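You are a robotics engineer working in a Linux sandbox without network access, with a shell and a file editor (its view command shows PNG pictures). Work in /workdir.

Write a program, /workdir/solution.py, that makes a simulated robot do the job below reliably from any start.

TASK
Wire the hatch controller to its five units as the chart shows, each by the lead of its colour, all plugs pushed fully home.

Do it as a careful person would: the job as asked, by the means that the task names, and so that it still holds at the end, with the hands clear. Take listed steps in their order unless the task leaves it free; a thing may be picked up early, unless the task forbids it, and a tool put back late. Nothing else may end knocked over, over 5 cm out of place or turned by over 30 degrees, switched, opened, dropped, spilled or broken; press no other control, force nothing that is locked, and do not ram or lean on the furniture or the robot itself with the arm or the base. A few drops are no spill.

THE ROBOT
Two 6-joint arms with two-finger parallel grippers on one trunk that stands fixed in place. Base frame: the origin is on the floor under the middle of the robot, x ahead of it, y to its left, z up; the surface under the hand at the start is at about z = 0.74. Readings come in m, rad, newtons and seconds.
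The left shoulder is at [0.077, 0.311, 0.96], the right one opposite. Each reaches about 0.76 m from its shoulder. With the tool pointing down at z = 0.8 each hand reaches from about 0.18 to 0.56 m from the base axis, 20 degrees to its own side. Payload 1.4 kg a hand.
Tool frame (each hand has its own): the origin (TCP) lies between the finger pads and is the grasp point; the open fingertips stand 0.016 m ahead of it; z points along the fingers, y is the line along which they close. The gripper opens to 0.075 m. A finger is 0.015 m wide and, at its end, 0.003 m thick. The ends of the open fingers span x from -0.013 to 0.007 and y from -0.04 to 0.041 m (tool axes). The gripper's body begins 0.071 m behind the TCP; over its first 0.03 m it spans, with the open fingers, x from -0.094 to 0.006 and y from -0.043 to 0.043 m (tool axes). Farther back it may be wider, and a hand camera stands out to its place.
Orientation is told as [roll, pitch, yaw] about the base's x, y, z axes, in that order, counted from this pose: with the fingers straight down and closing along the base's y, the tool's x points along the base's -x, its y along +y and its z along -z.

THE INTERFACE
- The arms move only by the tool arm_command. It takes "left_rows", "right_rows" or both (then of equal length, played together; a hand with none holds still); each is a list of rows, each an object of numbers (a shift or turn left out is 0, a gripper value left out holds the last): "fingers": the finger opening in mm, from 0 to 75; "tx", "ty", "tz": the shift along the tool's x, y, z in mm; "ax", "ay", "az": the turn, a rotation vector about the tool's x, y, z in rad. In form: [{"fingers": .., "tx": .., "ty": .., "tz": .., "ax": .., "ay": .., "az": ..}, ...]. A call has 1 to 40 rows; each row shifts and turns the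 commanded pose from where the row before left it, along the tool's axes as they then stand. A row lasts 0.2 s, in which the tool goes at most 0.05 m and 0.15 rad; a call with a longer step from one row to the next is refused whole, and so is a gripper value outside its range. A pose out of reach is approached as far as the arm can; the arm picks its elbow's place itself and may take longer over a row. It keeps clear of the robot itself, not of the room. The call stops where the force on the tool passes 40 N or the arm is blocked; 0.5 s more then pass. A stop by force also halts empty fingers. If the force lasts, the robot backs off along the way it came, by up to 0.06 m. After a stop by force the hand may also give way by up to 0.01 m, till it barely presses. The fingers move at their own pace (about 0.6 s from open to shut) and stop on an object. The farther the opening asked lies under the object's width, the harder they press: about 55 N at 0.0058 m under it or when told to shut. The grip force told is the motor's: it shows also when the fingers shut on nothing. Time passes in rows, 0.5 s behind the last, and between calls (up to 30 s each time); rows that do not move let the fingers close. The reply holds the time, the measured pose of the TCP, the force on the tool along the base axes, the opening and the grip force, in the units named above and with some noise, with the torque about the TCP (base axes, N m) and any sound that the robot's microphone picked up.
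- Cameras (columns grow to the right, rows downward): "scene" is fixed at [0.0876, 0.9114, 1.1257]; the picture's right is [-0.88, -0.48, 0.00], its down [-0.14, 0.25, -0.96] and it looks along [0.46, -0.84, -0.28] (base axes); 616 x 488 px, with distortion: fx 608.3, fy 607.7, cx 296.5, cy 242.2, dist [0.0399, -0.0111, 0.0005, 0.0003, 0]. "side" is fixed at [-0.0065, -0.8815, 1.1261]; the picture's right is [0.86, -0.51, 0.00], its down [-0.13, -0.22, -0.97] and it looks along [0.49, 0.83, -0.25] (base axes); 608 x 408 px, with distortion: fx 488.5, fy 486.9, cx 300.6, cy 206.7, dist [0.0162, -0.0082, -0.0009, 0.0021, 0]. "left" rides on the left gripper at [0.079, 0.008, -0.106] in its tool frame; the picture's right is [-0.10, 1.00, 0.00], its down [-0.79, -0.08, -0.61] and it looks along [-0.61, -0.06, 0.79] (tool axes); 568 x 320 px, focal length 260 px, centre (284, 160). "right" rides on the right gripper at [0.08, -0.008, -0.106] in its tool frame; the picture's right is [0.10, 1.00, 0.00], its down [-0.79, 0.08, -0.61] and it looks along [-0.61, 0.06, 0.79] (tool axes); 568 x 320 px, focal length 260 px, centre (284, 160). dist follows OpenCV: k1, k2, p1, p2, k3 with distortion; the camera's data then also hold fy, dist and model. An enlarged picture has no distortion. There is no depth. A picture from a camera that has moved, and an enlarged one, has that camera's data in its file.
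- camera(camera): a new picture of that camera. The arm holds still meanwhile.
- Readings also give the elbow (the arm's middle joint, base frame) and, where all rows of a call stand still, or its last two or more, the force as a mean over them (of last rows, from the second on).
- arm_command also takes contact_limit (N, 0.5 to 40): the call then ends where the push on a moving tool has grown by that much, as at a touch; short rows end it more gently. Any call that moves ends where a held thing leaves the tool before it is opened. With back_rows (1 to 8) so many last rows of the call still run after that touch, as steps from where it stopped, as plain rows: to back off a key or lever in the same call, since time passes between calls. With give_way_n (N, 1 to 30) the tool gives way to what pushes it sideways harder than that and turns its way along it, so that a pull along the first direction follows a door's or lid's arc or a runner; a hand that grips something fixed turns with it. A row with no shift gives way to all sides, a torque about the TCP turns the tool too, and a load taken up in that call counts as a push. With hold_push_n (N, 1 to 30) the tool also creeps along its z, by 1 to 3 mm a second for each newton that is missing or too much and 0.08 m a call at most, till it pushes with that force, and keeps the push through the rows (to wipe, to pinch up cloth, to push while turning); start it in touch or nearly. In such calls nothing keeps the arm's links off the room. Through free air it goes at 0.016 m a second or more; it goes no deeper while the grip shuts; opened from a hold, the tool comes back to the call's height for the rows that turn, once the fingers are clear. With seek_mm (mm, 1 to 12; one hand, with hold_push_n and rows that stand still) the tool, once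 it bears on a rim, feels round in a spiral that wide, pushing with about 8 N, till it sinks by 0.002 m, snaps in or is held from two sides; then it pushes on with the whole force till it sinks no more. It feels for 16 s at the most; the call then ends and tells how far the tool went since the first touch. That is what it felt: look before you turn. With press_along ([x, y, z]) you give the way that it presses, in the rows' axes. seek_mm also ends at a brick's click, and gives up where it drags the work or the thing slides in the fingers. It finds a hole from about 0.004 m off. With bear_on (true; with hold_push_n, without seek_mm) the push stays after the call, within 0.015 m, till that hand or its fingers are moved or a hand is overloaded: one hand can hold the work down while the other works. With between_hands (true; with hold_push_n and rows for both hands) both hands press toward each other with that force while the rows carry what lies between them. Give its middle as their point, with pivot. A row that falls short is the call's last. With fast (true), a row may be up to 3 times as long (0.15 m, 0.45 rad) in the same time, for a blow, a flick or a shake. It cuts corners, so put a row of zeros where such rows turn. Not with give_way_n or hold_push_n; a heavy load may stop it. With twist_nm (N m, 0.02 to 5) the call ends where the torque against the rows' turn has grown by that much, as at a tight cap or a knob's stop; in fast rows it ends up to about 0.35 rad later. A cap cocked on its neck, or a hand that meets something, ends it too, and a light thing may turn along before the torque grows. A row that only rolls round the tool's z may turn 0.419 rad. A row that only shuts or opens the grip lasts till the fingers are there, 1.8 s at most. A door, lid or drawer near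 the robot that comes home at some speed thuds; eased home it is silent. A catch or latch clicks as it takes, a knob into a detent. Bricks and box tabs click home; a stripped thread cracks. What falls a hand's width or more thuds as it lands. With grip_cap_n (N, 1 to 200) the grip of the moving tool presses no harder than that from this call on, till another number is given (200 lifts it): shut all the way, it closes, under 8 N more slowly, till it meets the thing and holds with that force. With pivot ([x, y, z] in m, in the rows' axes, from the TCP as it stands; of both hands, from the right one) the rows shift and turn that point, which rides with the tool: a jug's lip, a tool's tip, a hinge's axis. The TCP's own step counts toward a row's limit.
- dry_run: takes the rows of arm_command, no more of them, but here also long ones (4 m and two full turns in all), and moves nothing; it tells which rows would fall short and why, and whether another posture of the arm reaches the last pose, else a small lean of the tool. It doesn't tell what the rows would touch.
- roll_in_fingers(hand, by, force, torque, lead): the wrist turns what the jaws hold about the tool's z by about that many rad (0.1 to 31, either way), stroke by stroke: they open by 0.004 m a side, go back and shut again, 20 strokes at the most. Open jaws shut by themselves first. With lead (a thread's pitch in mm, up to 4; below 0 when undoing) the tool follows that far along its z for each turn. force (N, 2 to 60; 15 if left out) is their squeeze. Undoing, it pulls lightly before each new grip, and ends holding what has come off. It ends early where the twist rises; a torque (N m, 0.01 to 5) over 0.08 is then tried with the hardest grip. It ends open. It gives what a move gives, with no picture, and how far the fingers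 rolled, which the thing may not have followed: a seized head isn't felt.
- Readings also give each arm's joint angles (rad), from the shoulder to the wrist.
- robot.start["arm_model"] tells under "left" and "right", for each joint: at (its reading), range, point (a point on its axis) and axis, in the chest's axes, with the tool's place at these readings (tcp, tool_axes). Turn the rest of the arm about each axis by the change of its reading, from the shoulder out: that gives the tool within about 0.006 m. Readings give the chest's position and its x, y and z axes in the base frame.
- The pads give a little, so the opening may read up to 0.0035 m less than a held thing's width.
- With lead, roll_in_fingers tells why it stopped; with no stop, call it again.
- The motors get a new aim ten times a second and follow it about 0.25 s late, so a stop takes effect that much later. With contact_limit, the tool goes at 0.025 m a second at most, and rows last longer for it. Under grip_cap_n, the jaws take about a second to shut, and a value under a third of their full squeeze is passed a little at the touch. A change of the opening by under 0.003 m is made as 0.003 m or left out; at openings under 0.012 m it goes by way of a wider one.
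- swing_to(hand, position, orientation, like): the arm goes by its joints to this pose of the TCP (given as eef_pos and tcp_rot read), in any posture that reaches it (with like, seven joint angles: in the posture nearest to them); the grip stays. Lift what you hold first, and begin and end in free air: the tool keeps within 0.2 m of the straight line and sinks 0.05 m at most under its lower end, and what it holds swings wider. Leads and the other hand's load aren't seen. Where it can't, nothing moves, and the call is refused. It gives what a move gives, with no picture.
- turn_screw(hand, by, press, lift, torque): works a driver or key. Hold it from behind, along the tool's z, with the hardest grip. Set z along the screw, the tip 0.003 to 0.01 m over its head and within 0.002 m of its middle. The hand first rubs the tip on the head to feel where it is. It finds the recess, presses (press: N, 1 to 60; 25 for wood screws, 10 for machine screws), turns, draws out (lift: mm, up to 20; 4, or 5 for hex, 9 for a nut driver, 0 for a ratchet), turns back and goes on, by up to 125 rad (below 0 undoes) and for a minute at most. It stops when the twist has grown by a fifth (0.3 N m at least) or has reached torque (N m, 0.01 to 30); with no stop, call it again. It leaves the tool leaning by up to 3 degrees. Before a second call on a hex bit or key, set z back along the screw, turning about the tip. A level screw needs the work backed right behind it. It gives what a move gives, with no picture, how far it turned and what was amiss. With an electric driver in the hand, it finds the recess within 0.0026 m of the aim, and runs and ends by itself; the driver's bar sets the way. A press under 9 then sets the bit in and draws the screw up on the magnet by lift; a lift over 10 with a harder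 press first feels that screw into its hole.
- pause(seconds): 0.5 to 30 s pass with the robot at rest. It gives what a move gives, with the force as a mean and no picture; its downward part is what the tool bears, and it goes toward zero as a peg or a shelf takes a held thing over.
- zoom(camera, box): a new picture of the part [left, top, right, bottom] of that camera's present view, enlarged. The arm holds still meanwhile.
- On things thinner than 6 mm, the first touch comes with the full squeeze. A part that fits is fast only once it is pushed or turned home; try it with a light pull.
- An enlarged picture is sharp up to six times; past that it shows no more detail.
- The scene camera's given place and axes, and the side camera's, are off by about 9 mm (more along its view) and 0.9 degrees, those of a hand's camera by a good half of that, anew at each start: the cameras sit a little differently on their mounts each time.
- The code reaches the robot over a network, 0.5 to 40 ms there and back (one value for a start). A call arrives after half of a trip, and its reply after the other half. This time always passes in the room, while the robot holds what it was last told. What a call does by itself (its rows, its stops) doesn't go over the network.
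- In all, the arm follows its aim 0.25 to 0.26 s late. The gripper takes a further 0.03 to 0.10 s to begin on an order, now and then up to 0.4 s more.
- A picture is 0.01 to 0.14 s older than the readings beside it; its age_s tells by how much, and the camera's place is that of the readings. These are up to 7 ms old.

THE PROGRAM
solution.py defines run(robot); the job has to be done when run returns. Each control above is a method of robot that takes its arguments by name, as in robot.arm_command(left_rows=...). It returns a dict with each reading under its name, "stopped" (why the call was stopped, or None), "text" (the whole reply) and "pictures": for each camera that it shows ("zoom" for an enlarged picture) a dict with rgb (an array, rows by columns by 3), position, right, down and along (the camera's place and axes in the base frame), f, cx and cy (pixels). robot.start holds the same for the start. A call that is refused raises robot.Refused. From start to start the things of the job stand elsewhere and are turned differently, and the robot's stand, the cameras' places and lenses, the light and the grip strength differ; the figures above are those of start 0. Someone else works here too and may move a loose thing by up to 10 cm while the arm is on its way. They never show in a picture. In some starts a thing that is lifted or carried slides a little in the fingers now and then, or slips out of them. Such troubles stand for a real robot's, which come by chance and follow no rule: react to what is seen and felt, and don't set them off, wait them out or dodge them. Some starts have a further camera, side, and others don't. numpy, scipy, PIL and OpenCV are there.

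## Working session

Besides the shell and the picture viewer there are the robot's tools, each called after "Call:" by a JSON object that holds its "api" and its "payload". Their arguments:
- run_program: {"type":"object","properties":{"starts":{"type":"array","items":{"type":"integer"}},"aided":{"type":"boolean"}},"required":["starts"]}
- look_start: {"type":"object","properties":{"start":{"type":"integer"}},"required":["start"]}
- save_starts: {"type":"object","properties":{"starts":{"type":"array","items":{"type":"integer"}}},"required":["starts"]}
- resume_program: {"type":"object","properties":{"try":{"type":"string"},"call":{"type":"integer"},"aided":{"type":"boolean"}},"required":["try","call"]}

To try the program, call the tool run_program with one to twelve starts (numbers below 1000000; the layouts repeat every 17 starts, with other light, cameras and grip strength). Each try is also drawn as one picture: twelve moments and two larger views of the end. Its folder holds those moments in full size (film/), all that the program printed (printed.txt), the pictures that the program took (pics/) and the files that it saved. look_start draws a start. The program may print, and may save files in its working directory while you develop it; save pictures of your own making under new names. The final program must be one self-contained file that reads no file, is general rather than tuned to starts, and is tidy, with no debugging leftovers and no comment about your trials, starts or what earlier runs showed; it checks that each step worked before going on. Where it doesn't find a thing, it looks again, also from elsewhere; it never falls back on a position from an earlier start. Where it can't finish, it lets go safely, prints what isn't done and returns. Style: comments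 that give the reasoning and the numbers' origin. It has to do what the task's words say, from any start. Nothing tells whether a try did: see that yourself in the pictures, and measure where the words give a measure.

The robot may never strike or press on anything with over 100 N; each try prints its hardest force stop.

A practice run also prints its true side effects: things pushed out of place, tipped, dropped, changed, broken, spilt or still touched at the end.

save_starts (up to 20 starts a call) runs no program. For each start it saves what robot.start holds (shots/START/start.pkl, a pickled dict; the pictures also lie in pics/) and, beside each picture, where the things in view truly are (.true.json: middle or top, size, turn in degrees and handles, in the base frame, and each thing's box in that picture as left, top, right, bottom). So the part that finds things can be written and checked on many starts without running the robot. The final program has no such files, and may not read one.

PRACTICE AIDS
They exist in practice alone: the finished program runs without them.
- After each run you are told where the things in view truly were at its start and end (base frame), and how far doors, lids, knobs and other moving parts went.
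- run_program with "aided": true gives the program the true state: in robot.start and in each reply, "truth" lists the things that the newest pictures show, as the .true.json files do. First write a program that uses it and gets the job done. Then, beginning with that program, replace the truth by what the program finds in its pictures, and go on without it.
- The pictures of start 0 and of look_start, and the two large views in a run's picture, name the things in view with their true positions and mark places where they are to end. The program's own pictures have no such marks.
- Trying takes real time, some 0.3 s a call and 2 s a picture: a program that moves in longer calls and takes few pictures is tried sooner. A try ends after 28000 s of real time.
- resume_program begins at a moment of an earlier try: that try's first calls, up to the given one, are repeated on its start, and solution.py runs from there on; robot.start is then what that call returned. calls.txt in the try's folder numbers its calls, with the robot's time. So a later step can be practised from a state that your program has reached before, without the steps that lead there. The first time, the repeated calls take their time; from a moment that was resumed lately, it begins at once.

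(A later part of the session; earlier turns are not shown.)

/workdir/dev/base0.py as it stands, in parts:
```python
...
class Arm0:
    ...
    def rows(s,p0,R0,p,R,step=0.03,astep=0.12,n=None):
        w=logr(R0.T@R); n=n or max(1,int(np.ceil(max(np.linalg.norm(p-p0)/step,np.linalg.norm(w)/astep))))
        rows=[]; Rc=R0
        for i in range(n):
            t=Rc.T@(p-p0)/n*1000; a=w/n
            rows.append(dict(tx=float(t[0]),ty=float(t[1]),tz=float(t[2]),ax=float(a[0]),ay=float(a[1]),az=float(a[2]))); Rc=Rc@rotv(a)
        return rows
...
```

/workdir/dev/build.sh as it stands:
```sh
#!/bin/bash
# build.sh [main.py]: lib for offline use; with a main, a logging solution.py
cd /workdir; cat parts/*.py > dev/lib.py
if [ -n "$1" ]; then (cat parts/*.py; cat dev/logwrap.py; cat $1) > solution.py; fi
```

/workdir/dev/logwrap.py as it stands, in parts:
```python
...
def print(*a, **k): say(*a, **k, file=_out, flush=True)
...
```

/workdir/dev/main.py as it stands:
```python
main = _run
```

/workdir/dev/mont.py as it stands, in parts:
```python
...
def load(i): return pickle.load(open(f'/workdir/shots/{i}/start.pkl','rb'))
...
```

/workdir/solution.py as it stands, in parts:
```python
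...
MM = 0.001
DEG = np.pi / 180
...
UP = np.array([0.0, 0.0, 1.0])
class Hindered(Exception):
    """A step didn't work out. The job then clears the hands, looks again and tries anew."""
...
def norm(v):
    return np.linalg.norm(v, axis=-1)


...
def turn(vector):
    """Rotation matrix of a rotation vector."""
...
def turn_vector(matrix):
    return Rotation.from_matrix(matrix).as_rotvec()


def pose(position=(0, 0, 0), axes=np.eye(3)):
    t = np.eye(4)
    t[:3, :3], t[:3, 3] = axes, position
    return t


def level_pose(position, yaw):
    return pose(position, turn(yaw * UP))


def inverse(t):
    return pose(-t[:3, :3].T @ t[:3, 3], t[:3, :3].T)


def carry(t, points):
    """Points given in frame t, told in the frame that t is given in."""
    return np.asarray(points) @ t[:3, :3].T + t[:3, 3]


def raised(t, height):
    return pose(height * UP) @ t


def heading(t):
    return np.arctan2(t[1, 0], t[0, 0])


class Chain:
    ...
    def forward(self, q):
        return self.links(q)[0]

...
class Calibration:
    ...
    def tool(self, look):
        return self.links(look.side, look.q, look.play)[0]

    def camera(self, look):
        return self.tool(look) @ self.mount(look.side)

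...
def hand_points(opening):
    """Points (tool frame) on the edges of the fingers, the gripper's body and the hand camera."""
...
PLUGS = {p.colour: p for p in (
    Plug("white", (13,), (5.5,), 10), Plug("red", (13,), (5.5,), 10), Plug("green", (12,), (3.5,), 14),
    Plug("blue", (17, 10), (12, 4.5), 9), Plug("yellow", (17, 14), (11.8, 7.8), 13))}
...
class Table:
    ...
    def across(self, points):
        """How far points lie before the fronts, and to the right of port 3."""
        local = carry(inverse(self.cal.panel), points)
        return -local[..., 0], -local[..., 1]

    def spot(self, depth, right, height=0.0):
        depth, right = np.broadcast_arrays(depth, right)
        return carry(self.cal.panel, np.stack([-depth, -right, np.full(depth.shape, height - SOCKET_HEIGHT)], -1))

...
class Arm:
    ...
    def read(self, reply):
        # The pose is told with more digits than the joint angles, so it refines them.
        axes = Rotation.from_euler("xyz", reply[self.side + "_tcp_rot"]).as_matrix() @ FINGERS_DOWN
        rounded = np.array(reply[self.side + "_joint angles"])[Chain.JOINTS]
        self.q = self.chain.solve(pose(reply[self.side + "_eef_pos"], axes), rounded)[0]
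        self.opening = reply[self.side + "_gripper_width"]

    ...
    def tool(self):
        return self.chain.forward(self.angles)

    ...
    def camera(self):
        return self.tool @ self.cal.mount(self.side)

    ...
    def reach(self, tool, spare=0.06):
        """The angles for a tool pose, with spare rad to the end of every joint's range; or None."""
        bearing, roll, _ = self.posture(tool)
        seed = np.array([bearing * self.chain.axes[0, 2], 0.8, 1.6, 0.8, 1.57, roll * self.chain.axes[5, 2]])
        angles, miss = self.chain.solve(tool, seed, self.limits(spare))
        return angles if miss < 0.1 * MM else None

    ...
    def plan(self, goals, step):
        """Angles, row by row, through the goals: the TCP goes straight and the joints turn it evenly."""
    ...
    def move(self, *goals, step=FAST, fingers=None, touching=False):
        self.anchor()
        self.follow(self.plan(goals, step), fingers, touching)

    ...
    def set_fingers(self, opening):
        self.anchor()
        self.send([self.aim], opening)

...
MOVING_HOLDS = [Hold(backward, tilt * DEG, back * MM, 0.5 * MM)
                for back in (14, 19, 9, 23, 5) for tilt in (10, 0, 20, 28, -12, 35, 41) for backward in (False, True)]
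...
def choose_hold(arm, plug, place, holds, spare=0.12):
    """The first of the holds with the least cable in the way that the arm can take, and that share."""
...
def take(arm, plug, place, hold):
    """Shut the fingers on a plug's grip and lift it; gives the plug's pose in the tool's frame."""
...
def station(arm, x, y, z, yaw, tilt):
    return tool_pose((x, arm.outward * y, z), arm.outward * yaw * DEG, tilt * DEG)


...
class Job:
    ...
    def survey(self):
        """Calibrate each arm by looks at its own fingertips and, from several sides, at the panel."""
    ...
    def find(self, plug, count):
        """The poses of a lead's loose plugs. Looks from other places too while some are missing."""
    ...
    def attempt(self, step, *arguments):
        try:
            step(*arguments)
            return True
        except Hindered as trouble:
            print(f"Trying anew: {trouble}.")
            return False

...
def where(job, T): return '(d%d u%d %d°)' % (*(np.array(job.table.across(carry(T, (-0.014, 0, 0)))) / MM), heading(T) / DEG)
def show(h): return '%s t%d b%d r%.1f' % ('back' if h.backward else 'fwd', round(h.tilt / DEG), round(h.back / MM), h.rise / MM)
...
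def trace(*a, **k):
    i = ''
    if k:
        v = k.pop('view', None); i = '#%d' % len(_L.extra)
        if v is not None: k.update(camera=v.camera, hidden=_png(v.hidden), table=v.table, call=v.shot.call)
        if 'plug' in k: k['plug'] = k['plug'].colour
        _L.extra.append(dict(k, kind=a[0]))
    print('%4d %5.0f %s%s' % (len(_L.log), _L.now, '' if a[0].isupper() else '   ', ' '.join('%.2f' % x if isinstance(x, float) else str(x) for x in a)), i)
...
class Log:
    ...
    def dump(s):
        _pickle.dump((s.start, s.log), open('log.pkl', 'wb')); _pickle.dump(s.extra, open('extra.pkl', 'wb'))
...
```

```bash
cd /workdir && cat parts/20_panel.py dev/an.py dev/s.sh; ls runs; ls runs/011* | head -30
```

```text
# ---------------------------------------------------------------- the row of boxes
# The six boxes are bolted down with their fronts in one plane, the "panel". Its frame has the
# origin in the mouth of port 3, x into the sockets and z up. Places on the fronts are (u, v) in mm,
# to the right and upward; they are the equipment's dimensions, measured in rectified close-ups.

SOCKET_HEIGHT = 38 * MM   # of all ten sockets, over the table
SOCKETS = {               # u, and the hole's diameter or its width and height
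    "LAMP": (-300, (6.5,)), "SENSOR": (-222, (4.5,)), "MOTOR": (-150, (6.5,)),
    "port 1": (-76, (6.5,)), "port 2": (-38, (4.5,)), "port 3": (0, (6.5,)),
    "port 4": (38, (13.2, 5.7)), "port 5": (76, (13.0, 9.0)),
    "SCREEN": (180, (13.0, 9.0)), "READER": (295, (13.2, 5.7)),
}
DIGITS = {                # the pen strokes, 2 mm wide, of the number 20 mm over each port
    "port 1": [(-2.4, 3.8), (0.3, 4.8), (0.3, -4.6), (-2.5, -4.6), (2.9, -4.6)],
    "port 2": [(-2.8, 3.5), (-1.2, 4.8), (1.1, 4.7), (2.4, 3.4), (2.1, 1.2), (-1.9, -2.5),
               (-3.0, -4.4), (2.6, -4.6)],
    "port 3": [(-2.6, 3.9), (-0.6, 5.1), (1.9, 4.4), (2.4, 2.3), (0.3, 0.3), (2.7, -1.5),
               (2.1, -3.9), (-0.7, -4.7), (-2.8, -3.3)],
    "port 4": [(1.8, -4.5), (1.4, 5.2), (-3.8, -2.0), (3.1, -2.4)],
    "port 5": [(2.0, 4.9), (-2.6, 4.7), (-2.8, 0.6), (1.1, 1.1), (2.8, -0.8), (2.1, -3.8),
               (-0.7, -4.7), (-2.9, -3.5)],
}


def on_front(u, v):
    """Panel coordinates of places (u, v) on the fronts."""
    u, v = np.broadcast_arrays(u, v)
    return np.stack([np.zeros(u.shape), -u * MM, v * MM], axis=-1)


def box_distance(points, half, radius):
    """Signed distance from a box with rounded edges, in two or three dimensions."""
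    d = np.abs(points) - (np.asarray(half) - radius)
    return norm(np.maximum(d, 0)) + np.minimum(d.max(axis=-1), 0) - radius


def draw_front(name, du, v):
    """How the front looks round one socket (0 dark to 1 light), du mm to the right of it."""
    places = np.stack([du, v], axis=-1)
    size = np.array(SOCKETS[name][1])
    dark = norm(places) - size[0] / 2 if len(size) == 1 else box_distance(places, size / 2, 0)
    if name in DIGITS:
        stroke = np.array(DIGITS[name]) + (0, 20)
        for a, b in zip(stroke, stroke[1:]):
            along = np.clip((places - a) @ (b - a) / norm(b - a) ** 2, 0, 1)
            dark = np.minimum(dark, norm(places - a - along[..., None] * (b - a)) - 1)
    elif name != "LAMP":   # the dark units have a light patch and a light label; the lamp is light
        light = np.minimum(box_distance(places - (0, 0.1), (13.07, 10.15), 3.5),
                           box_distance(places - (0, -23.1), (17.12, 7.17), 0))
        dark = np.minimum(dark, -light)
    return np.clip(0.5 + dark / 0.3, 0, 1).astype(np.float32)


def list_marks():
    """Small windows (socket, du, v, half width, half height) that can each be found alone."""
    marks = []
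    for name, (_, size) in SOCKETS.items():
        marks.append((name, 0, 0, size[0] / 2 + 2.5, size[-1] / 2 + 2.5))
        if name in DIGITS:
            marks.append((name, 0, 20, 6, 7.5))
        elif name != "LAMP":
            for way in (-1, 1):
                marks += [(name, 12 * way, 0, 3.5, 12.5), (name, 17.3 * way, -23, 2, 9.5)]
    return marks


MARKS = list_marks()


def grid(half_width, half_height, step):
    """Offsets (to the right, upward) of a picture's samples from its middle."""
    columns, rows = int(round(half_width / step)), int(round(half_height / step))
    return np.meshgrid(np.arange(-columns, columns + 1) * step, np.arange(rows, -rows - 1, -1) * step)


def match_marks(shots, panel, reach, marks=MARKS):
    """Find marks within reach mm of where the panel's pose in the camera's frame puts them.

    Gives {mark: (point on the panel, slopes of the ray to it, their standard deviation)}.
    """
    step, found = 0.25, {}
    for mark in marks:
        name, du, v, half_width, half_height = mark
        u = SOCKETS[name][0] + du
        seen = carry(panel, on_front(u, v))
        if seen[2] < 0.05 or seen @ panel[:3, 0] < 0.4 * norm(seen):   # behind, or too grazing
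            continue
        corners = carry(panel, on_front(u + half_width * np.array([-1, 1, 1, -1]),
                                        v + half_height * np.array([1, 1, -1, -1])))
        showing = [s for s in shots if s.shows(s.pixels(corners)).all()]
        if not showing:
            continue
        shot = max(showing, key=lambda s: s.f)
        pixel = seen[2] / shot.f / MM
        if pixel > 1.6:
            continue
        gu, gv = grid(half_width, half_height, step)
        pattern = blur(draw_front(name, du + gu, v + gv), 0.65 * pixel / step)
        gu, gv = grid(gu.max() + reach, gv.max() + reach, step)
        patch = sample(shot.grey, shot.pixels(carry(panel, on_front(u + gu, v + gv))))
        score = cv2.matchTemplate(blur(patch, 0.6), blur(pattern, 0.6), cv2.TM_CCOEFF_NORMED)
        row, col = np.unravel_index(score.argmax(), score.shape)
        inner = 0 < row < score.shape[0] - 1 and 0 < col < score.shape[1] - 1
        window = patch[row:row + pattern.shape[0], col:col + pattern.shape[1]]
        # A finger, plug or cable over the mark spoils the likeness or the contrast.
        if not inner or score[row, col] < 0.88 or window.std() < 0.3 * pattern.std() * window.mean():
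            continue
        shift_u = (col + peak_shift(*score[row, col - 1:col + 2]) - score.shape[1] // 2) * step
        shift_v = (score.shape[0] // 2 - row - peak_shift(*score[row - 1:row + 2, col])) * step
        ray = carry(panel, on_front(u + shift_u, v + shift_v))
        sigma = np.hypot(0.15 / shot.f, 0.06 * MM / seen[2])   # the picture's and the model's share
        found[mark] = (on_front(u, v), ray[:2] / ray[2], sigma)
    return found


def find_controller(shot, camera):
    """Search a picture for the controller's five holes and numbers.

    The camera's read pose can be 6 degrees off, so the fronts are tried at several rolls as well
    as distances and yaws. Gives the likeness and the panel's pose as this camera pose sees it.
    """
    step = 1.6
    du, v = grid(88, 19.2, step / 4)
    pattern = np.min([draw_front(n, du - SOCKETS[n][0], v + 10) for n in DIGITS], axis=0)
    pattern = blur(1 - pattern, 1.6 * 4 / step)[::4, ::4]
    # Thin dark things against their ground, whatever the light.
    ground = cv2.morphologyEx(shot.grey, cv2.MORPH_CLOSE, disc(shot.f * 0.05))
    ink = blur(np.clip(1 - shot.grey / (ground + 1), 0, 0.6), shot.f * 0.005)
    u, v = grid(320, 70, step)
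    places, best = on_front(u, v), (-1.0, None)
    for distance in np.geomspace(0.17, 0.42, 38):
        for roll in np.arange(-10, 10.1, 2) * DEG:
            for yaw in (-7 * DEG, 0, 7 * DEG):
                origin = (camera[0, 3] + distance, camera[1, 3], TABLE_GUESS + SOCKET_HEIGHT)
                plane = pose(origin, turn(yaw * UP) @ turn((roll, 0, 0)))
                flat = sample(ink, shot.pixels(carry(inverse(camera) @ plane, places)))
                score = cv2.matchTemplate(flat, pattern, cv2.TM_CCOEFF_NORMED)
                row, col = np.unravel_index(score.argmax(), score.shape)
                if score[row, col] > best[0]:
                    middle = row + pattern.shape[0] // 2, col + pattern.shape[1] // 2
                    best = float(score[row, col]), plane @ pose(on_front(u[middle], v[middle] - 10))
    return best
import sys,time,os; sys.path.insert(0,'/workdir/dev')
from mont import *; import lib; from lib import *; from mont import run
lib.trace=lambda *a,**k:None
def six(T): return np.r_[T[:3, 3] / MM, turn_vector(T[:3, :3]) / DEG]
lib.six=six; lib.where=lambda *a:''; lib.show=lambda *a:''
np.set_printoptions(precision=2,suppress=True,linewidth=220)
class R:
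    def __init__(s,n,st):
        s.dir=glob.glob(f'/workdir/runs/{n:03d}_*start{st}')[0]; s.start,s.log=pickle.load(open(s.dir+'/log.pkl','rb')); s.extra=pickle.load(open(s.dir+'/extra.pkl','rb'))
        s.ch={c:Chain(s.start,c) for c in SIDES}
    def shot(s,i):
        p=dict(list(s.log[i][2]['pictures'].values())[0]); p['rgb']=cv2.imdecode(p['rgb'],1); return Shot(p)
    def im(s,i,g=1.3): return np.ascontiguousarray((s.shot(i).rgb[::-1,::-1]*g).clip(0,255).astype(np.uint8))
    def view(s,k):
        e=s.extra[k]; return View(s.shot(e['call']),e['camera'],cv2.imdecode(e['hidden'],0),e['table'])
    def draw(s,k):
        e=s.extra[k]; return label(draw(s.view(k),PLUGS[e['plug']],e['place']),f'#{k}')
    def whole(s,a,b,cam=None): return [i for i in range(a,min(b,len(s.log))) if s.log[i][0]=='camera' and cam in (None,s.log[i][1]['camera'])]
    def T(s,i,c):
        o=s.log[i][2]; return pose(o[c+'_eef_pos'],Rotation.from_euler('xyz',o[c+'_tcp_rot']).as_matrix()@FINGERS_DOWN)
    def q(s,i,c): return np.array(s.log[i][2][c+'_joint angles'])[Chain.JOINTS]
    def prev(s,i): return max(j for j in range(i) if 'left_eef_pos' in s.log[j][2])
    def truth(s,i,name):
        return [(np.array(t['centre']),round((t['yaw']+270)%360-180),t.get('tilt')) for t in s.log[i][2].get('truth',[]) if t['name']==name+' plug']
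def rowsT(rows):
    T=np.eye(4); out=[]
    for r in rows: T=T@pose(np.array([r['tx'],r['ty'],r['tz']])*MM,turn(np.array([r['ax'],r['ay'],r['az']]))); out.append(T)
    return out
def label(im,t):
    im=np.ascontiguousarray(im); cv2.putText(im,t,(4,16),0,0.55,(0,255,255),1,cv2.LINE_AA); return im
def draw(view,plug,T):
    im=(view.shot.rgb*1.3).clip(0,255).astype(np.uint8)
    cs,_=cv2.findContours(view.hidden,cv2.RETR_LIST,cv2.CHAIN_APPROX_SIMPLE); cv2.drawContours(im,cs,-1,(150,0,150),1)
    if T is not None:
        p,n,e,_=find_edges(plug,T,view,0.6)
        for u in view.pixels(carry(T,outline(plug,T,view)[0])): cv2.circle(im,tuple(int(a) for a in np.round(u*16)),10,(0,255,255),-1,shift=4)
        for u in e: cv2.circle(im,tuple(int(a) for a in np.round(u*16)),10,(255,0,255),-1,shift=4)
        u=view.pixels(carry(T,[plug.nose,0,0])); cv2.circle(im,tuple(int(a) for a in u),2,(255,255,0),-1)
    return im[::-1,::-1]
#!/bin/bash
# s.sh RUN START [extra regex] [from call] [to call]
f=$(ls -d /workdir/runs/$(printf %03d $1)_start$2)/out.txt
awk -v a=${4:-0} -v b=${5:-99999} '{if ($1+0>0) n=$1+0; if (n>=a && n<=b) print}' $f | grep -E "SHIFT|PLUG|ROLL|Trying|NOTE|real|Error|line |Not done|Done${3:+|$3}" | grep -v "NOTE \['stopped" | sed -e 's/; the commanded pose is now the measured one//; s/Trying anew: /  ! /; s/  */ /g; s/ r0.5//' | uniq -c | sed -e 's/^ *1 //' | cut -c1-200
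002_start0
003_start0
003_start12
003_start15
003_start2
003_start5
003_start8
004_start0
004_start12
004_start13
004_start16
005_start10
005_start11
005_start3
005_start8
006_start0
006_start11
006_start3
006_start8
007_start0
007_start11
007_start3
008_start0
008_start11
009_start0
009_start11
010_start0
010_start11
011_start0
011_start10
011_start3
011_start7
runs/011_start0:
calls.txt
extra.pkl
film
film.png
log.pkl
out.txt
pics
printed.txt
solution.py

runs/011_start10:
calls.txt
extra.pkl
film
film.png
log.pkl
out.txt
pics
printed.txt
solution.py

runs/011_start3:
calls.txt
extra.pkl
film
film.png
log.pkl
out.txt
pics
```

View /workdir/start0/pics/000_scene.png

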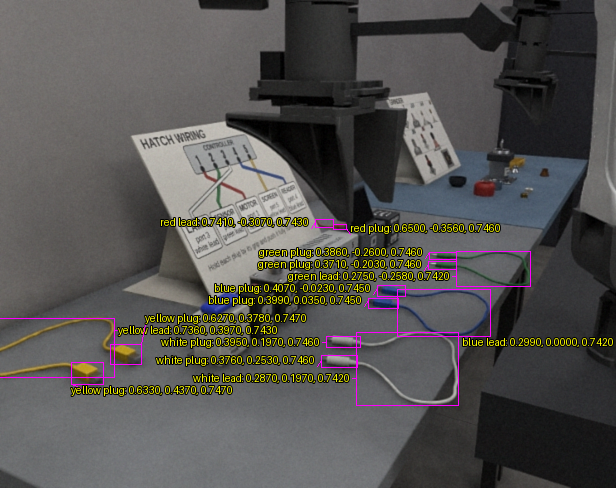

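```bash
cd /workdir && ls shots/0 shots/0/pics; python3 - <<'EOF'
import json,glob,numpy as np
for s in range(17):
    fs=glob.glob(f'/workdir/shots/{s}/pics/*.true.json')
    seen={}
    for f in fs:
        d=json.load(open(f))
        things=d if isinstance(d,list) else d.get('things',d)
        for t in things:
            c=t.get('centre') or t.get('middle')
            seen[(t['name'],tuple(c))]=t
    out=[]
    for col in ('yellow','red'):
        for (n,c),t in seen.items():
            if n==col+' plug': out.append('%s(%.2f,%.2f,%d)'%(col[0],c[0],c[1],(t['yaw']+270)%360-180))
        for (n,c),t in seen.items():
            if n==col+' lead': out.append('L(%.2f,%.2f)'%(c[0],c[1]))
    for (n,c),t in seen.items():
        if 'chart' in n: out.append('chart(%.2f,%.2f)'%(c[0],c[1]))
    print(s,' '.join(out))
    out=[]
    for col in ('white','blue','green'):
        for (n,c),t in seen.items():
            if n==col+' plug': out.append('%s(%.2f,%.2f,%d)'%(col[0],c[0],c[1],(t['yaw']+270)%360-180))
    print('    ',' '.join(out))
EOF
dev/s.sh 11 0 | head -70
```

```text
shots/0:
pics
start.pkl

shots/0/pics:
000_left.json
000_left.png
000_left.true.json
000_right.json
000_right.png
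000_right.true.json
000_scene.json
000_scene.png
000_scene.true.json
000_side.json
000_side.png
000_side.true.json
0 y(0.63,0.44,174) y(0.63,0.38,174) L(0.74,0.40) r(0.62,-0.30,-151) r(0.65,-0.36,-151) L(0.74,-0.31)
     w(0.38,0.25,15) w(0.40,0.20,16) b(0.40,0.04,6) b(0.41,-0.02,3) g(0.37,-0.20,15) g(0.39,-0.26,15)
1 y(0.64,0.46,-174) y(0.64,0.40,-174) L(0.74,0.45) r(0.59,-0.29,-165) r(0.60,-0.35,-165) L(0.70,-0.29)
     w(0.41,0.44,-4) w(0.41,0.38,-4) b(0.39,0.20,-4) b(0.39,0.14,-4) g(0.33,-0.05,-4) g(0.32,-0.11,-4)
2 y(0.44,0.39,-151) y(0.47,0.33,-151) L(0.55,0.41) r(0.63,-0.40,167) r(0.62,-0.46,167) L(0.73,-0.45)
     w(0.40,0.23,-23) w(0.38,0.18,-23) b(0.35,-0.05,-3) b(0.35,-0.11,-3) g(0.24,-0.21,15) g(0.26,-0.27,14)
3 y(0.52,0.42,173) y(0.52,0.36,173) L(0.62,0.38) r(0.44,-0.45,144) r(0.40,-0.50,144) L(0.50,-0.54)
     w(0.38,0.21,-34) w(0.34,0.16,-34) b(0.40,0.06,-7) b(0.40,0.00,-7) g(0.36,-0.15,28) g(0.39,-0.21,28)
4 y(0.62,0.39,-143) y(0.66,0.34,-143) L(0.73,0.43) r(0.55,-0.38,-148) r(0.58,-0.42,-148) L(0.66,-0.34) chart(0.71,0.05)
     w(0.33,0.26,-24) w(0.31,0.20,-23) b(0.42,-0.02,-25) b(0.40,-0.07,-25) g(0.35,-0.19,1) g(0.35,-0.25,1)
5 y(0.39,0.43,-146) y(0.43,0.39,-146) L(0.50,0.47) r(0.63,-0.40,142) r(0.60,-0.44,142) L(0.70,-0.48) chart(0.66,-0.04)
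     w(0.37,0.29,21) w(0.39,0.24,21) b(0.40,0.12,-5) b(0.40,0.07,-1) g(0.38,-0.25,8) g(0.39,-0.31,8)
6 y(0.62,0.47,-168) y(0.64,0.41,-168) L(0.73,0.46) r(0.61,-0.40,166) r(0.60,-0.46,166) L(0.71,-0.45)
     w(0.41,0.30,-7) w(0.40,0.24,-7) b(0.40,-0.04,30) b(0.43,-0.09,30) g(0.38,-0.16,21) g(0.40,-0.21,21)
7 y(0.66,0.35,175) y(0.66,0.29,175) L(0.75,0.36) r(0.63,-0.40,150) r(0.60,-0.45,150) L(0.71,-0.47) chart(0.66,0.03)
     w(0.39,0.32,-6) w(0.38,0.26,-6) b(0.37,0.01,-21) b(0.35,-0.05,-21) g(0.40,-0.13,9) g(0.41,-0.19,9)
8 y(0.44,0.49,145) y(0.41,0.44,145) L(0.53,0.46) r(0.62,-0.32,-162) r(0.64,-0.38,-162) L(0.73,-0.32) chart(0.64,0.08)
     w(0.38,0.19,17) w(0.39,0.13,17) b(0.34,0.06,-3) b(0.34,-0.00,-3) g(0.33,-0.16,-3) g(0.33,-0.22,-3)
9 y(0.63,0.45,-179) y(0.64,0.39,-179) L(0.74,0.42) r(0.55,-0.33,166) r(0.53,-0.38,166) L(0.64,-0.38) chart(0.65,0.10)
     w(0.39,0.33,-25) w(0.36,0.28,-25) b(0.40,0.07,-32) b(0.37,0.02,-32) g(0.41,-0.16,2) g(0.41,-0.22,2)
10 y(0.51,0.48,-175) y(0.52,0.42,-175) L(0.62,0.46) r(0.57,-0.21,-168) r(0.59,-0.27,-169) L(0.69,-0.25)
     w(0.40,0.35,-30) w(0.37,0.30,-30) b(0.40,-0.01,-27) b(0.38,-0.07,-27) g(0.38,-0.18,-12) g(0.37,-0.24,-12)
11 y(0.63,0.35,159) y(0.61,0.29,159) L(0.72,0.28) r(0.45,-0.40,-171) r(0.46,-0.46,-171) L(0.56,-0.41) chart(0.67,-0.09)
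     w(0.41,0.19,0) w(0.41,0.13,-3) b(0.40,-0.02,-7) b(0.39,-0.08,-9) g(0.25,-0.15,4) g(0.25,-0.21,4)
12 y(0.63,0.48,162) y(0.61,0.42,162) L(0.72,0.42) r(0.57,-0.32,157) r(0.54,-0.38,157) L(0.65,-0.39) chart(0.71,0.00)
     w(0.40,0.36,24) w(0.42,0.30,24) b(0.46,0.09,-13) b(0.45,0.04,-13) g(0.46,-0.16,-19) g(0.44,-0.21,-19)
13 y(0.59,0.42,-153) y(0.62,0.36,-153) L(0.70,0.44) r(0.59,-0.41,169) r(0.58,-0.46,169) L(0.69,-0.46)
     w(0.40,0.25,-23) w(0.38,0.20,-23) b(0.44,0.10,20) b(0.46,0.05,20) g(0.35,-0.20,19) g(0.37,-0.26,19)
14 y(0.54,0.50,-180) y(0.54,0.44,-180) L(0.65,0.47) r(0.60,-0.42,-153) r(0.62,-0.47,-153) L(0.71,-0.40)
     w(0.42,0.28,5) w(0.42,0.22,5) b(0.41,0.13,33) b(0.45,0.06,21) g(0.47,-0.09,-18) g(0.44,-0.15,-19)
15 y(0.60,0.30,160) y(0.58,0.25,160) L(0.69,0.24) r(0.46,-0.51,155) r(0.43,-0.57,155) L(0.54,-0.58) chart(0.66,-0.13)
     w(0.36,0.14,-32) w(0.33,0.08,-32) b(0.38,-0.13,-13) b(0.36,-0.19,-13) g(0.34,-0.33,37) g(0.37,-0.38,37)
16 y(0.50,0.44,-156) y(0.52,0.39,-156) L(0.61,0.46) r(0.54,-0.40,-158) r(0.57,-0.46,-158) L(0.65,-0.39) chart(0.71,-0.03)
     w(0.41,0.29,31) w(0.44,0.24,31) b(0.41,0.08,37) b(0.44,0.03,37) g(0.41,-0.14,-25) g(0.39,-0.20,-25)
 80 44 SHIFT blue right (d95 u25 5°) -> (d75 u95 0°) 1.06 fwd t10 b23 
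 111 65 SHIFT blue left (d103 u-35 14°) -> (d165 u35 0°) 0.12 fwd t10 b23 
 150 92 PLUG port 4 blue right (d165 u38 -1°) fwd t35 b16 0.12 
 208 125 PLUG LAMP white left (d127 u-252 16°) fwd t35 b16 0.00 
 ! stopped in row 10 (left hand): the arm was blocked.
 241 152 NOTE ['heard: pop'] 
 270 162 PLUG LAMP white left (d57 u-293 0°) fwd t35 b16 0.00 
 ! stopped in row 9 (left hand): the arm was blocked.
 303 189 NOTE ['heard: pop'] 
 331 200 PLUG LAMP white left (d57 u-292 0°) fwd t35 b16 0.00 
 ! stopped in row 9 (left hand): the arm was blocked.
 364 227 NOTE ['heard: pop'] 
 391 237 PLUG LAMP white left (d55 u-293 0°) fwd t35 b16 0.00 
 449 269 PLUG port 3 white left (d99 u-201 -15°) fwd t35 b16 0.00 
 501 304 SHIFT green right (d132 u214 23°) -> (d105 u-84 0°) 0.26 fwd t10 b14 
 534 329 PLUG SENSOR green left (d104 u-84 27°) fwd t35 b22 0.23 
 586 362 PLUG port 2 green left (d152 u166 -88°) fwd t35 b16 0.00 
 645 407 SHIFT blue right (d67 u91 -40°) -> (d165 u290 0°) 0.10 fwd t20 b5 
 675 427 PLUG READER blue right (d166 u291 -58°) fwd t35 b16 0.00 
 735 468 SHIFT yellow left (d-132 u-437 175°) -> (d135 u-429 110°) 0.30 back t28 b14 
      7  ! the yellow plug lies where no hand can take it.
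 848 490 SHIFT yellow left (d134 u-429 158°) -> (d90 u-99 50°) 0.45 back t10 b14 
      7  ! the yellow plug lies where no hand can take it.
 978 542 SHIFT red right (d-147 u354 -149°) -> (d135 u395 -109°) 0.29 back t35 b5 
1091 623 SHIFT red right (d133 u394 -145°) -> (d105 u-84 119°) 0.62 back t10 b14 
1122 647 SHIFT red right (d-23 u364 -66°) -> (d105 u185 -69°) 0.54 fwd t10 b14 
1151 673 PLUG MOTOR red left (d88 u-75 67°) fwd t35 b16 0.00 
1202 710 PLUG port 1 red left (d115 u173 -62°) fwd t35 b16 0.02 
real 1536 cpu 73
```

View /workdir/runs/011_start0/film.png

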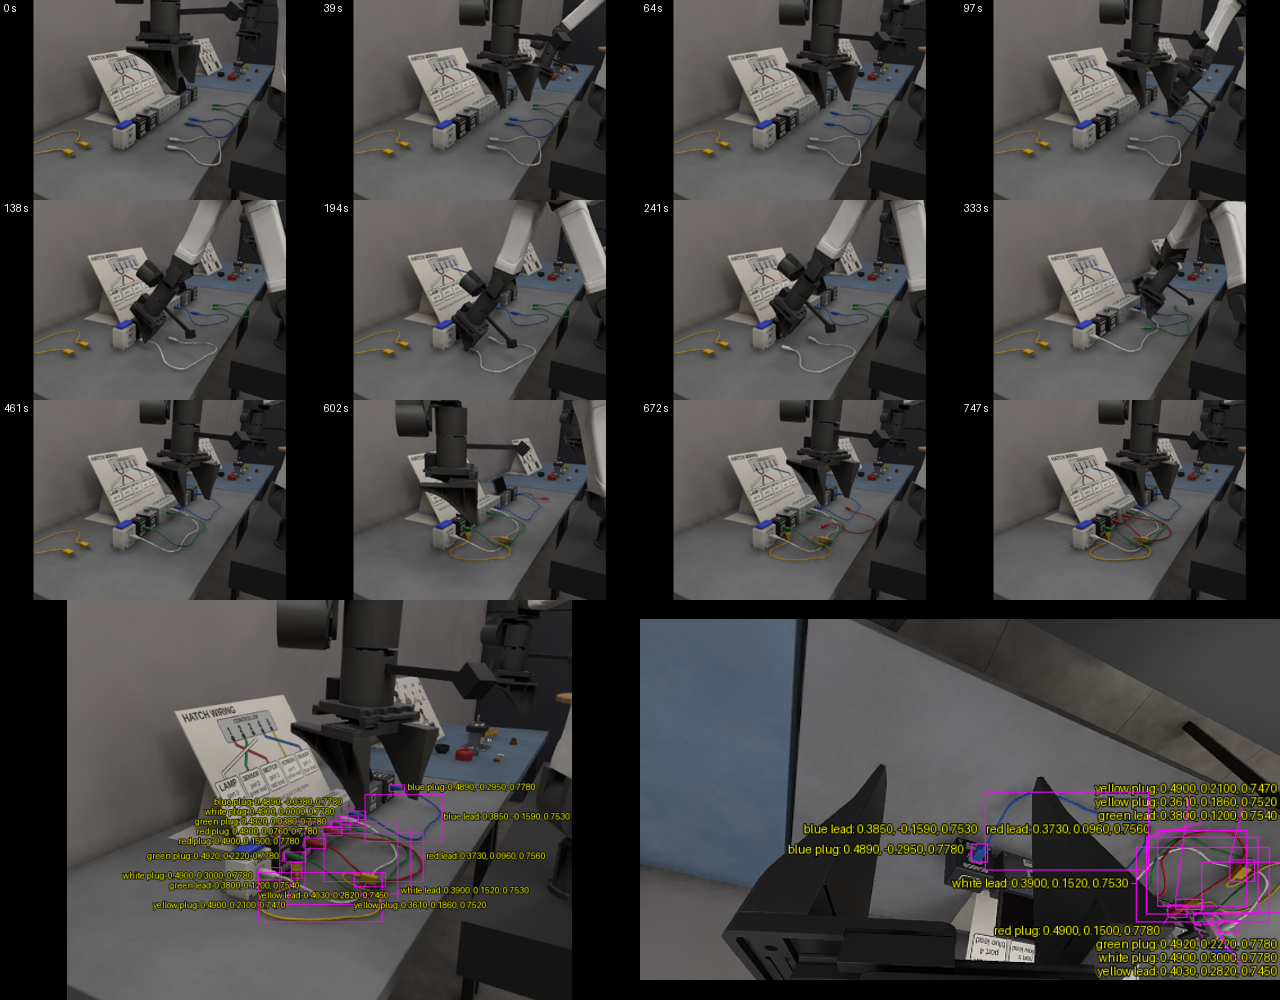

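```bash
cd /workdir
cat > dev/exp4.py <<'EOF'

def loft(arm, tool):
    bearing = np.arctan2(*(tool[:3, 3] - arm.chain.points[0])[1::-1])
    axis = np.array([np.sin(bearing), -np.cos(bearing), 0])
    for pitch in np.arange(0, 91, 5) * DEG:
        t = pose(tool[:3, 3], turn(axis * pitch) @ tool[:3, :3])
        if arm.reach(t, 0.1) is not None:
            return t
    raise Hindered("too high")

def main(robot):
    job = Job(robot); T = job.table; cal = job.cal
    job.survey()
    cams = [c for c in ('scene', 'side') if c in robot.start['pictures']]
    def mate(arm, plug, held, tag):
        P = {}
        for c in cams + [a.side for a in job.arms if a is not arm]:
            o = robot.camera(camera=c)
            for t in o['truth']:
                if t['name'] == plug.colour + ' plug' and norm(np.array(t['centre']) - arm.tool[:3, 3]) > 0.04: P = t
            if P: break
        A = arm.tool @ held; L = level_pose(A[:3, 3], heading(A))
        if not P: trace('MATE', tag, 'unseen'); return None
        c = np.array(P['centre'])
        trace('MATE', plug.colour, tag, 'A', where(job, A), 'h%d' % ((A[2, 3] - cal.table) / MM), 'pitch %d roll %d' % (np.arcsin(A[2, 0]) / DEG, np.arcsin(A[2, 1]) / DEG), '| rel', (carry(inverse(L), c) / MM).astype(int), 'at d%d u%d' % tuple(np.array(T.across(c)) / MM), 'z%d' % ((c[2] - 0.74) / MM), 'head', round((P['yaw'] + 270) % 360 - 180), 'tilt', P.get('tilt'))
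        return c
    mid = T.across(np.array([0.35, 0, 0.74]))[1]
    for colour, arm in (('blue', job.arms[0]), ('yellow', job.arms[0]), ('red', job.arms[1]), ('green', job.arms[1])):
        plug = PLUGS[colour]; o = arm.outward
        try:
            places = job.find(plug, 2)
            places.sort(key=lambda p: o * p[1, 3] * (1 if colour == 'green' else -1))
            back = colour in ('yellow', 'red')
            for place in places:
                hold, _ = choose_hold(arm, plug, place, [h for h in MOVING_HOLDS if h.backward == back])
                if hold: break
            trace('TAKE', colour, where(job, place), show(hold), place is places[0])
            held = take(arm, plug, place, hold); t0 = arm.tool
            for h in (0.15, 0.3, 0.42, 0.54):
                arm.move(loft(arm, raised(t0, h)), step=0.028); mate(arm, plug, held, 'up')
            if colour == 'blue':
                g = level_pose((0.36, 0.56, cal.table + 0.008), 20 * DEG) @ inverse(held)
                arm.move(*[loft(arm, raised(g, h)) for h in (0.5, 0.3, 0.15, 0)], step=0.028, touching=True)
            else:
                for psi, span, dm in ((40, 0.08, 0.15), (40, 0.16, 0.15), (40, 0.26, 0.17), (75, 0.16, 0.17), (75, 0.26, 0.17), (40, 0.16, 0.10)):
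                    if colour == 'green': psi -= 40
                    g = level_pose(T.spot(0.12, mid + o * 0.05, 0.010), o * psi * DEG) @ inverse(held)
                    M = T.spot(dm, mid + o * (0.05 - span))
                    try:
                        top = raised(g, 0.5); top[:2, 3] = M[:2] + 0.08 * (g @ held)[:2, 0]
                        arm.move(loft(arm, top), step=0.028); robot.pause(seconds=1.0)
                        c = mate(arm, plug, held, 'hang')
                        if c is not None: top[:3, 3] += M - c + 0.02 * UP
                        else: top[2, 3] -= 0.1
                        arm.move(loft(arm, raised(top, 0.04)), step=0.02)
                        way = [loft(arm, pose(top[:3, 3] + s * (g - top)[:3, 3], g[:3, :3])) for s in (0, 0.3, 0.6, 1)]
                        arm.move(*way, step=0.024, touching=True)
                        mate(arm, plug, held, 'LAND psi%d aim d%d u%d' % (psi, *(np.array(T.across(M)) / MM)))
                        robot.camera(camera=[a.side for a in job.arms if a is not arm][0])
                        arm.move(*way[-2::-1], loft(arm, raised(top, 0.08)), step=0.03)
                    except Hindered as e: print('   !', e)
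                arm.move(*[loft(arm, raised(t0, h)) for h in (0.54, 0.35, 0.15, 0.003)], step=0.03, touching=True)
                mate(arm, plug, held, 'back')
            arm.set_fingers(0.03)
        except Hindered as e: print('   !!', e); arm.set_fingers(0.03)
        job.attempt(job.park, arm)
    rng = np.random.default_rng(int(cal.values[24] * 1e6)); data = []; t1 = _time.time()
    while _time.time() - t1 < 200:
        arm = job.arms[rng.integers(2)]
        z = rng.choice([0.755, 0.755, 0.8, 0.8, 0.9, 1.0, 1.15])
        g = station(arm, rng.uniform(0.15, 0.4), rng.uniform(-0.2, 0.55), z, rng.uniform(-180, 120), rng.choice([-12, 0, 10, 20, 35, 35, 40]))
        try:
            if z > 0.95: g = loft(arm, g)
            if arm.reach(g) is None or (carry(g, hand_points(0.03))[:, 0].min() > 0.2 and arm.reach(g)[2] < 2.5): continue
            path = arm.plan([station(arm, 0.42, 0.25, 0.9, 0, 10), g], 0.06)
        except Hindered: continue
        if len(path) > 40: continue
        tools = [arm.chain.forward(a) for a in [arm.aim, *path[1:]]]; rows = []
        for a, b in zip(tools, tools[1:]):
            s = inverse(a) @ b; rows.append(dict(zip(("tx", "ty", "tz", "ax", "ay", "az"), np.r_[s[:3, 3] / MM, turn_vector(s[:3, :3])].tolist())))
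        try: data.append((arm.side, path[1:], robot.r.dry_run(**{arm.side + '_rows': rows})['text']))
        except robot.Refused as e: data.append((arm.side, path[1:], 'REFUSED ' + str(e)))
    _pickle.dump(data, open('dry.pkl', 'wb')); print('dry', len(data))
EOF
dev/build.sh dev/exp4.py && python3 -c "import ast;ast.parse(open('/workdir/solution.py').read())"
```

```text
(no output)
```

Call:
{"api": "run_program", "payload": {"starts": [0,3,8,10], "aided": true}}

```text
start 0: the program ran to its end; ended at 394 s after 1235 calls; force stops 0; side effects: none; picture: runs/012_start0/film.png
truly, at the start (base frame, m): red lead middle [0.741, -0.307, 0.743]; red plug middle [0.621, -0.303, 0.746], turned 119.0 degrees; red plug middle [0.65, -0.356, 0.746], turned 119.0 degrees; green lead middle [0.275, -0.258, 0.742]; green plug middle [0.371, -0.203, 0.746], turned -75.0 degrees; green plug middle [0.386, -0.26, 0.746], turned -75.0 degrees; white lead middle [0.287, 0.197, 0.742]; white plug middle [0.376, 0.253, 0.746], turned -75.0 degrees; white plug middle [0.395, 0.197, 0.746], turned -74.0 degrees; yellow lead middle [0.736, 0.397, 0.743]; yellow plug middle [0.633, 0.437, 0.747], turned 84.0 degrees; yellow plug middle [0.627, 0.378, 0.747], turned 84.0 degrees; blue lead middle [0.299, 0.0, 0.742]; blue plug middle [0.399, 0.035, 0.745], turned -84.0 degrees; blue plug middle [0.407, -0.023, 0.745], turned -87.0 degrees
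truly, at the end (base frame, m): red lead middle [0.76, -0.372, 0.744]; red plug middle [0.719, -0.243, 0.747], turned 44.0 degrees; red plug middle [0.651, -0.352, 0.746], turned 100.0 degrees; green lead middle [0.26, -0.202, 0.716]; green plug middle [0.369, -0.204, 0.747], turned 32.0 degrees; green plug middle [0.255, -0.264, 0.746], turned 168.0 degrees; white lead middle [0.285, 0.197, 0.742]; white plug middle [0.376, 0.253, 0.747], turned -75.0 degrees; white plug middle [0.395, 0.197, 0.747], turned -74.0 degrees; yellow lead middle [0.75, 0.359, 0.745]; yellow plug middle [0.635, 0.441, 0.754], turned 87.0 degrees; yellow plug middle [0.654, 0.217, 0.747], turned 141.0 degrees; blue lead middle [0.24, 0.557, 0.603]; blue plug middle [0.355, 0.537, 0.752], turned -44.0 degrees; blue plug middle [0.24, 0.556, 0.372], turned 162.0 degrees

start 3: the program ran to its end; ended at 442 s after 1219 calls; force stops 0; side effects: wire blue a on the floor; wire blue b on the floor; picture: runs/012_start3/film.png
truly, at the start (base frame, m): red lead middle [0.504, -0.538, 0.743]; red plug middle [0.438, -0.451, 0.746], turned 54.0 degrees; red plug middle [0.402, -0.499, 0.746], turned 54.0 degrees; green lead middle [0.28, -0.229, 0.742]; green plug middle [0.361, -0.153, 0.746], turned -62.0 degrees; green plug middle [0.389, -0.206, 0.746], turned -62.0 degrees; white lead middle [0.275, 0.243, 0.743]; white plug middle [0.378, 0.21, 0.746], turned -124.0 degrees; white plug middle [0.345, 0.16, 0.746], turned -124.0 degrees; yellow lead middle [0.625, 0.382, 0.743]; yellow plug middle [0.522, 0.424, 0.747], turned 83.0 degrees; yellow plug middle [0.515, 0.365, 0.747], turned 83.0 degrees; blue lead middle [0.296, 0.043, 0.742]; blue plug middle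 [0.404, 0.06, 0.745], turned -97.0 degrees; blue plug middle [0.397, 0.0, 0.745], turned -97.0 degrees
truly, at the end (base frame, m): red lead middle [0.374, -0.613, 0.745]; red plug middle [0.408, -0.55, 0.747], turned -11.0 degrees; red plug middle [0.403, -0.501, 0.749], turned 9.0 degrees; green lead middle [0.271, -0.242, 0.743]; green plug middle [0.359, -0.15, 0.748], turned 163.0 degrees; green plug middle [0.313, -0.17, 0.746], turned 129.0 degrees; white lead middle [0.276, 0.245, 0.743]; white plug middle [0.386, 0.216, 0.747], turned -116.0 degrees; white plug middle [0.351, 0.181, 0.747], turned -110.0 degrees; yellow lead middle [0.618, 0.47, 0.753]; yellow plug middle [0.532, 0.432, 0.752], turned -43.0 degrees; yellow plug middle [0.626, 0.417, 0.747], turned 3.0 degrees

start 8: the program ran to its end; ended at 443 s after 1152 calls; force stops 0; side effects: none; picture: runs/012_start8/film.png
truly, at the start (base frame, m): red lead middle [0.734, -0.316, 0.743]; red plug middle [0.625, -0.319, 0.746], turned 108.0 degrees; red plug middle [0.643, -0.376, 0.746], turned 108.0 degrees; green lead middle [0.221, -0.184, 0.741]; green plug middle [0.329, -0.16, 0.746], turned -93.0 degrees; green plug middle [0.326, -0.219, 0.746], turned -93.0 degrees; white lead middle [0.289, 0.19, 0.743]; white plug middle [0.375, 0.19, 0.746], turned -73.0 degrees; white plug middle [0.392, 0.133, 0.746], turned -73.0 degrees; yellow lead middle [0.53, 0.457, 0.743]; yellow plug middle [0.442, 0.49, 0.747], turned 55.0 degrees; yellow plug middle [0.407, 0.441, 0.747], turned 55.0 degrees; blue lead middle [0.233, 0.033, 0.742]; blue plug middle [0.339, 0.057, 0.745], turned -93.0 degrees; blue plug middle [0.336, -0.002, 0.745], turned -93.0 degrees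; wiring chart middle [0.642, 0.082, 0.873], turned -90.0 degrees
truly, at the end (base frame, m): red lead middle [0.713, -0.464, 0.743]; red plug middle [0.699, -0.363, 0.747], turned 20.0 degrees; red plug middle [0.643, -0.377, 0.747], turned 52.0 degrees; green lead middle [0.193, -0.107, 0.734]; green plug middle [0.322, -0.157, 0.746], turned -127.0 degrees; green plug middle [0.255, -0.142, 0.746], turned -106.0 degrees; white lead middle [0.29, 0.192, 0.743]; white plug middle [0.383, 0.195, 0.747], turned -75.0 degrees; white plug middle [0.392, 0.133, 0.747], turned -73.0 degrees; yellow lead middle [0.497, 0.529, 0.756]; yellow plug middle [0.441, 0.489, 0.754], turned 14.0 degrees; yellow plug middle [0.593, 0.492, 0.747], turned 92.0 degrees; blue lead middle [0.221, 0.527, 0.743]; blue plug middle [0.33, 0.569, 0.748], turned 120.0 degrees; blue plug middle [0.289, 0.549, 0.745], turned 91.0 degrees

start 10: the program ran to its end; ended at 479 s after 1199 calls; force stops 0; side effects: none; picture: runs/012_start10/film.png
truly, at the start (base frame, m): red lead middle [0.688, -0.248, 0.743]; red plug middle [0.574, -0.211, 0.746], turned 102.0 degrees; red plug middle [0.586, -0.269, 0.746], turned 101.0 degrees; green lead middle [0.27, -0.187, 0.742]; green plug middle [0.381, -0.179, 0.746], turned -102.0 degrees; green plug middle [0.369, -0.237, 0.746], turned -102.0 degrees; white lead middle [0.295, 0.379, 0.743]; white plug middle [0.401, 0.353, 0.746], turned -120.0 degrees; white plug middle [0.372, 0.301, 0.746], turned -120.0 degrees; yellow lead middle [0.619, 0.459, 0.743]; yellow plug middle [0.51, 0.479, 0.747], turned 95.0 degrees; yellow plug middle [0.515, 0.419, 0.747], turned 95.0 degrees; blue lead middle [0.297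, 0.008, 0.742]; blue plug middle [0.403, -0.013, 0.745], turned -117.0 degrees; blue plug middle [0.376, -0.066, 0.745], turned -117.0 degrees
truly, at the end (base frame, m): red lead middle [0.593, -0.239, 0.743]; red plug middle [0.734, -0.184, 0.747], turned 96.0 degrees; red plug middle [0.634, -0.297, 0.747], turned -176.0 degrees; green lead middle [0.249, -0.165, 0.743]; green plug middle [0.383, -0.181, 0.748], turned 109.0 degrees; green plug middle [0.306, -0.186, 0.746], turned 56.0 degrees; white lead middle [0.295, 0.379, 0.743]; white plug middle [0.401, 0.353, 0.746], turned -120.0 degrees; white plug middle [0.372, 0.301, 0.746], turned -120.0 degrees; yellow lead middle [0.556, 0.584, 0.746]; yellow plug middle [0.509, 0.477, 0.753], turned 132.0 degrees; yellow plug middle [0.537, 0.521, 0.747], turned 149.0 degrees; blue lead middle [0.242, 0.52, 0.745]; blue plug middle [0.366, 0.542, 0.745], turned 112.0 degrees; blue plug middle [0.299, 0.518, 0.745], turned 72.0 degrees
```

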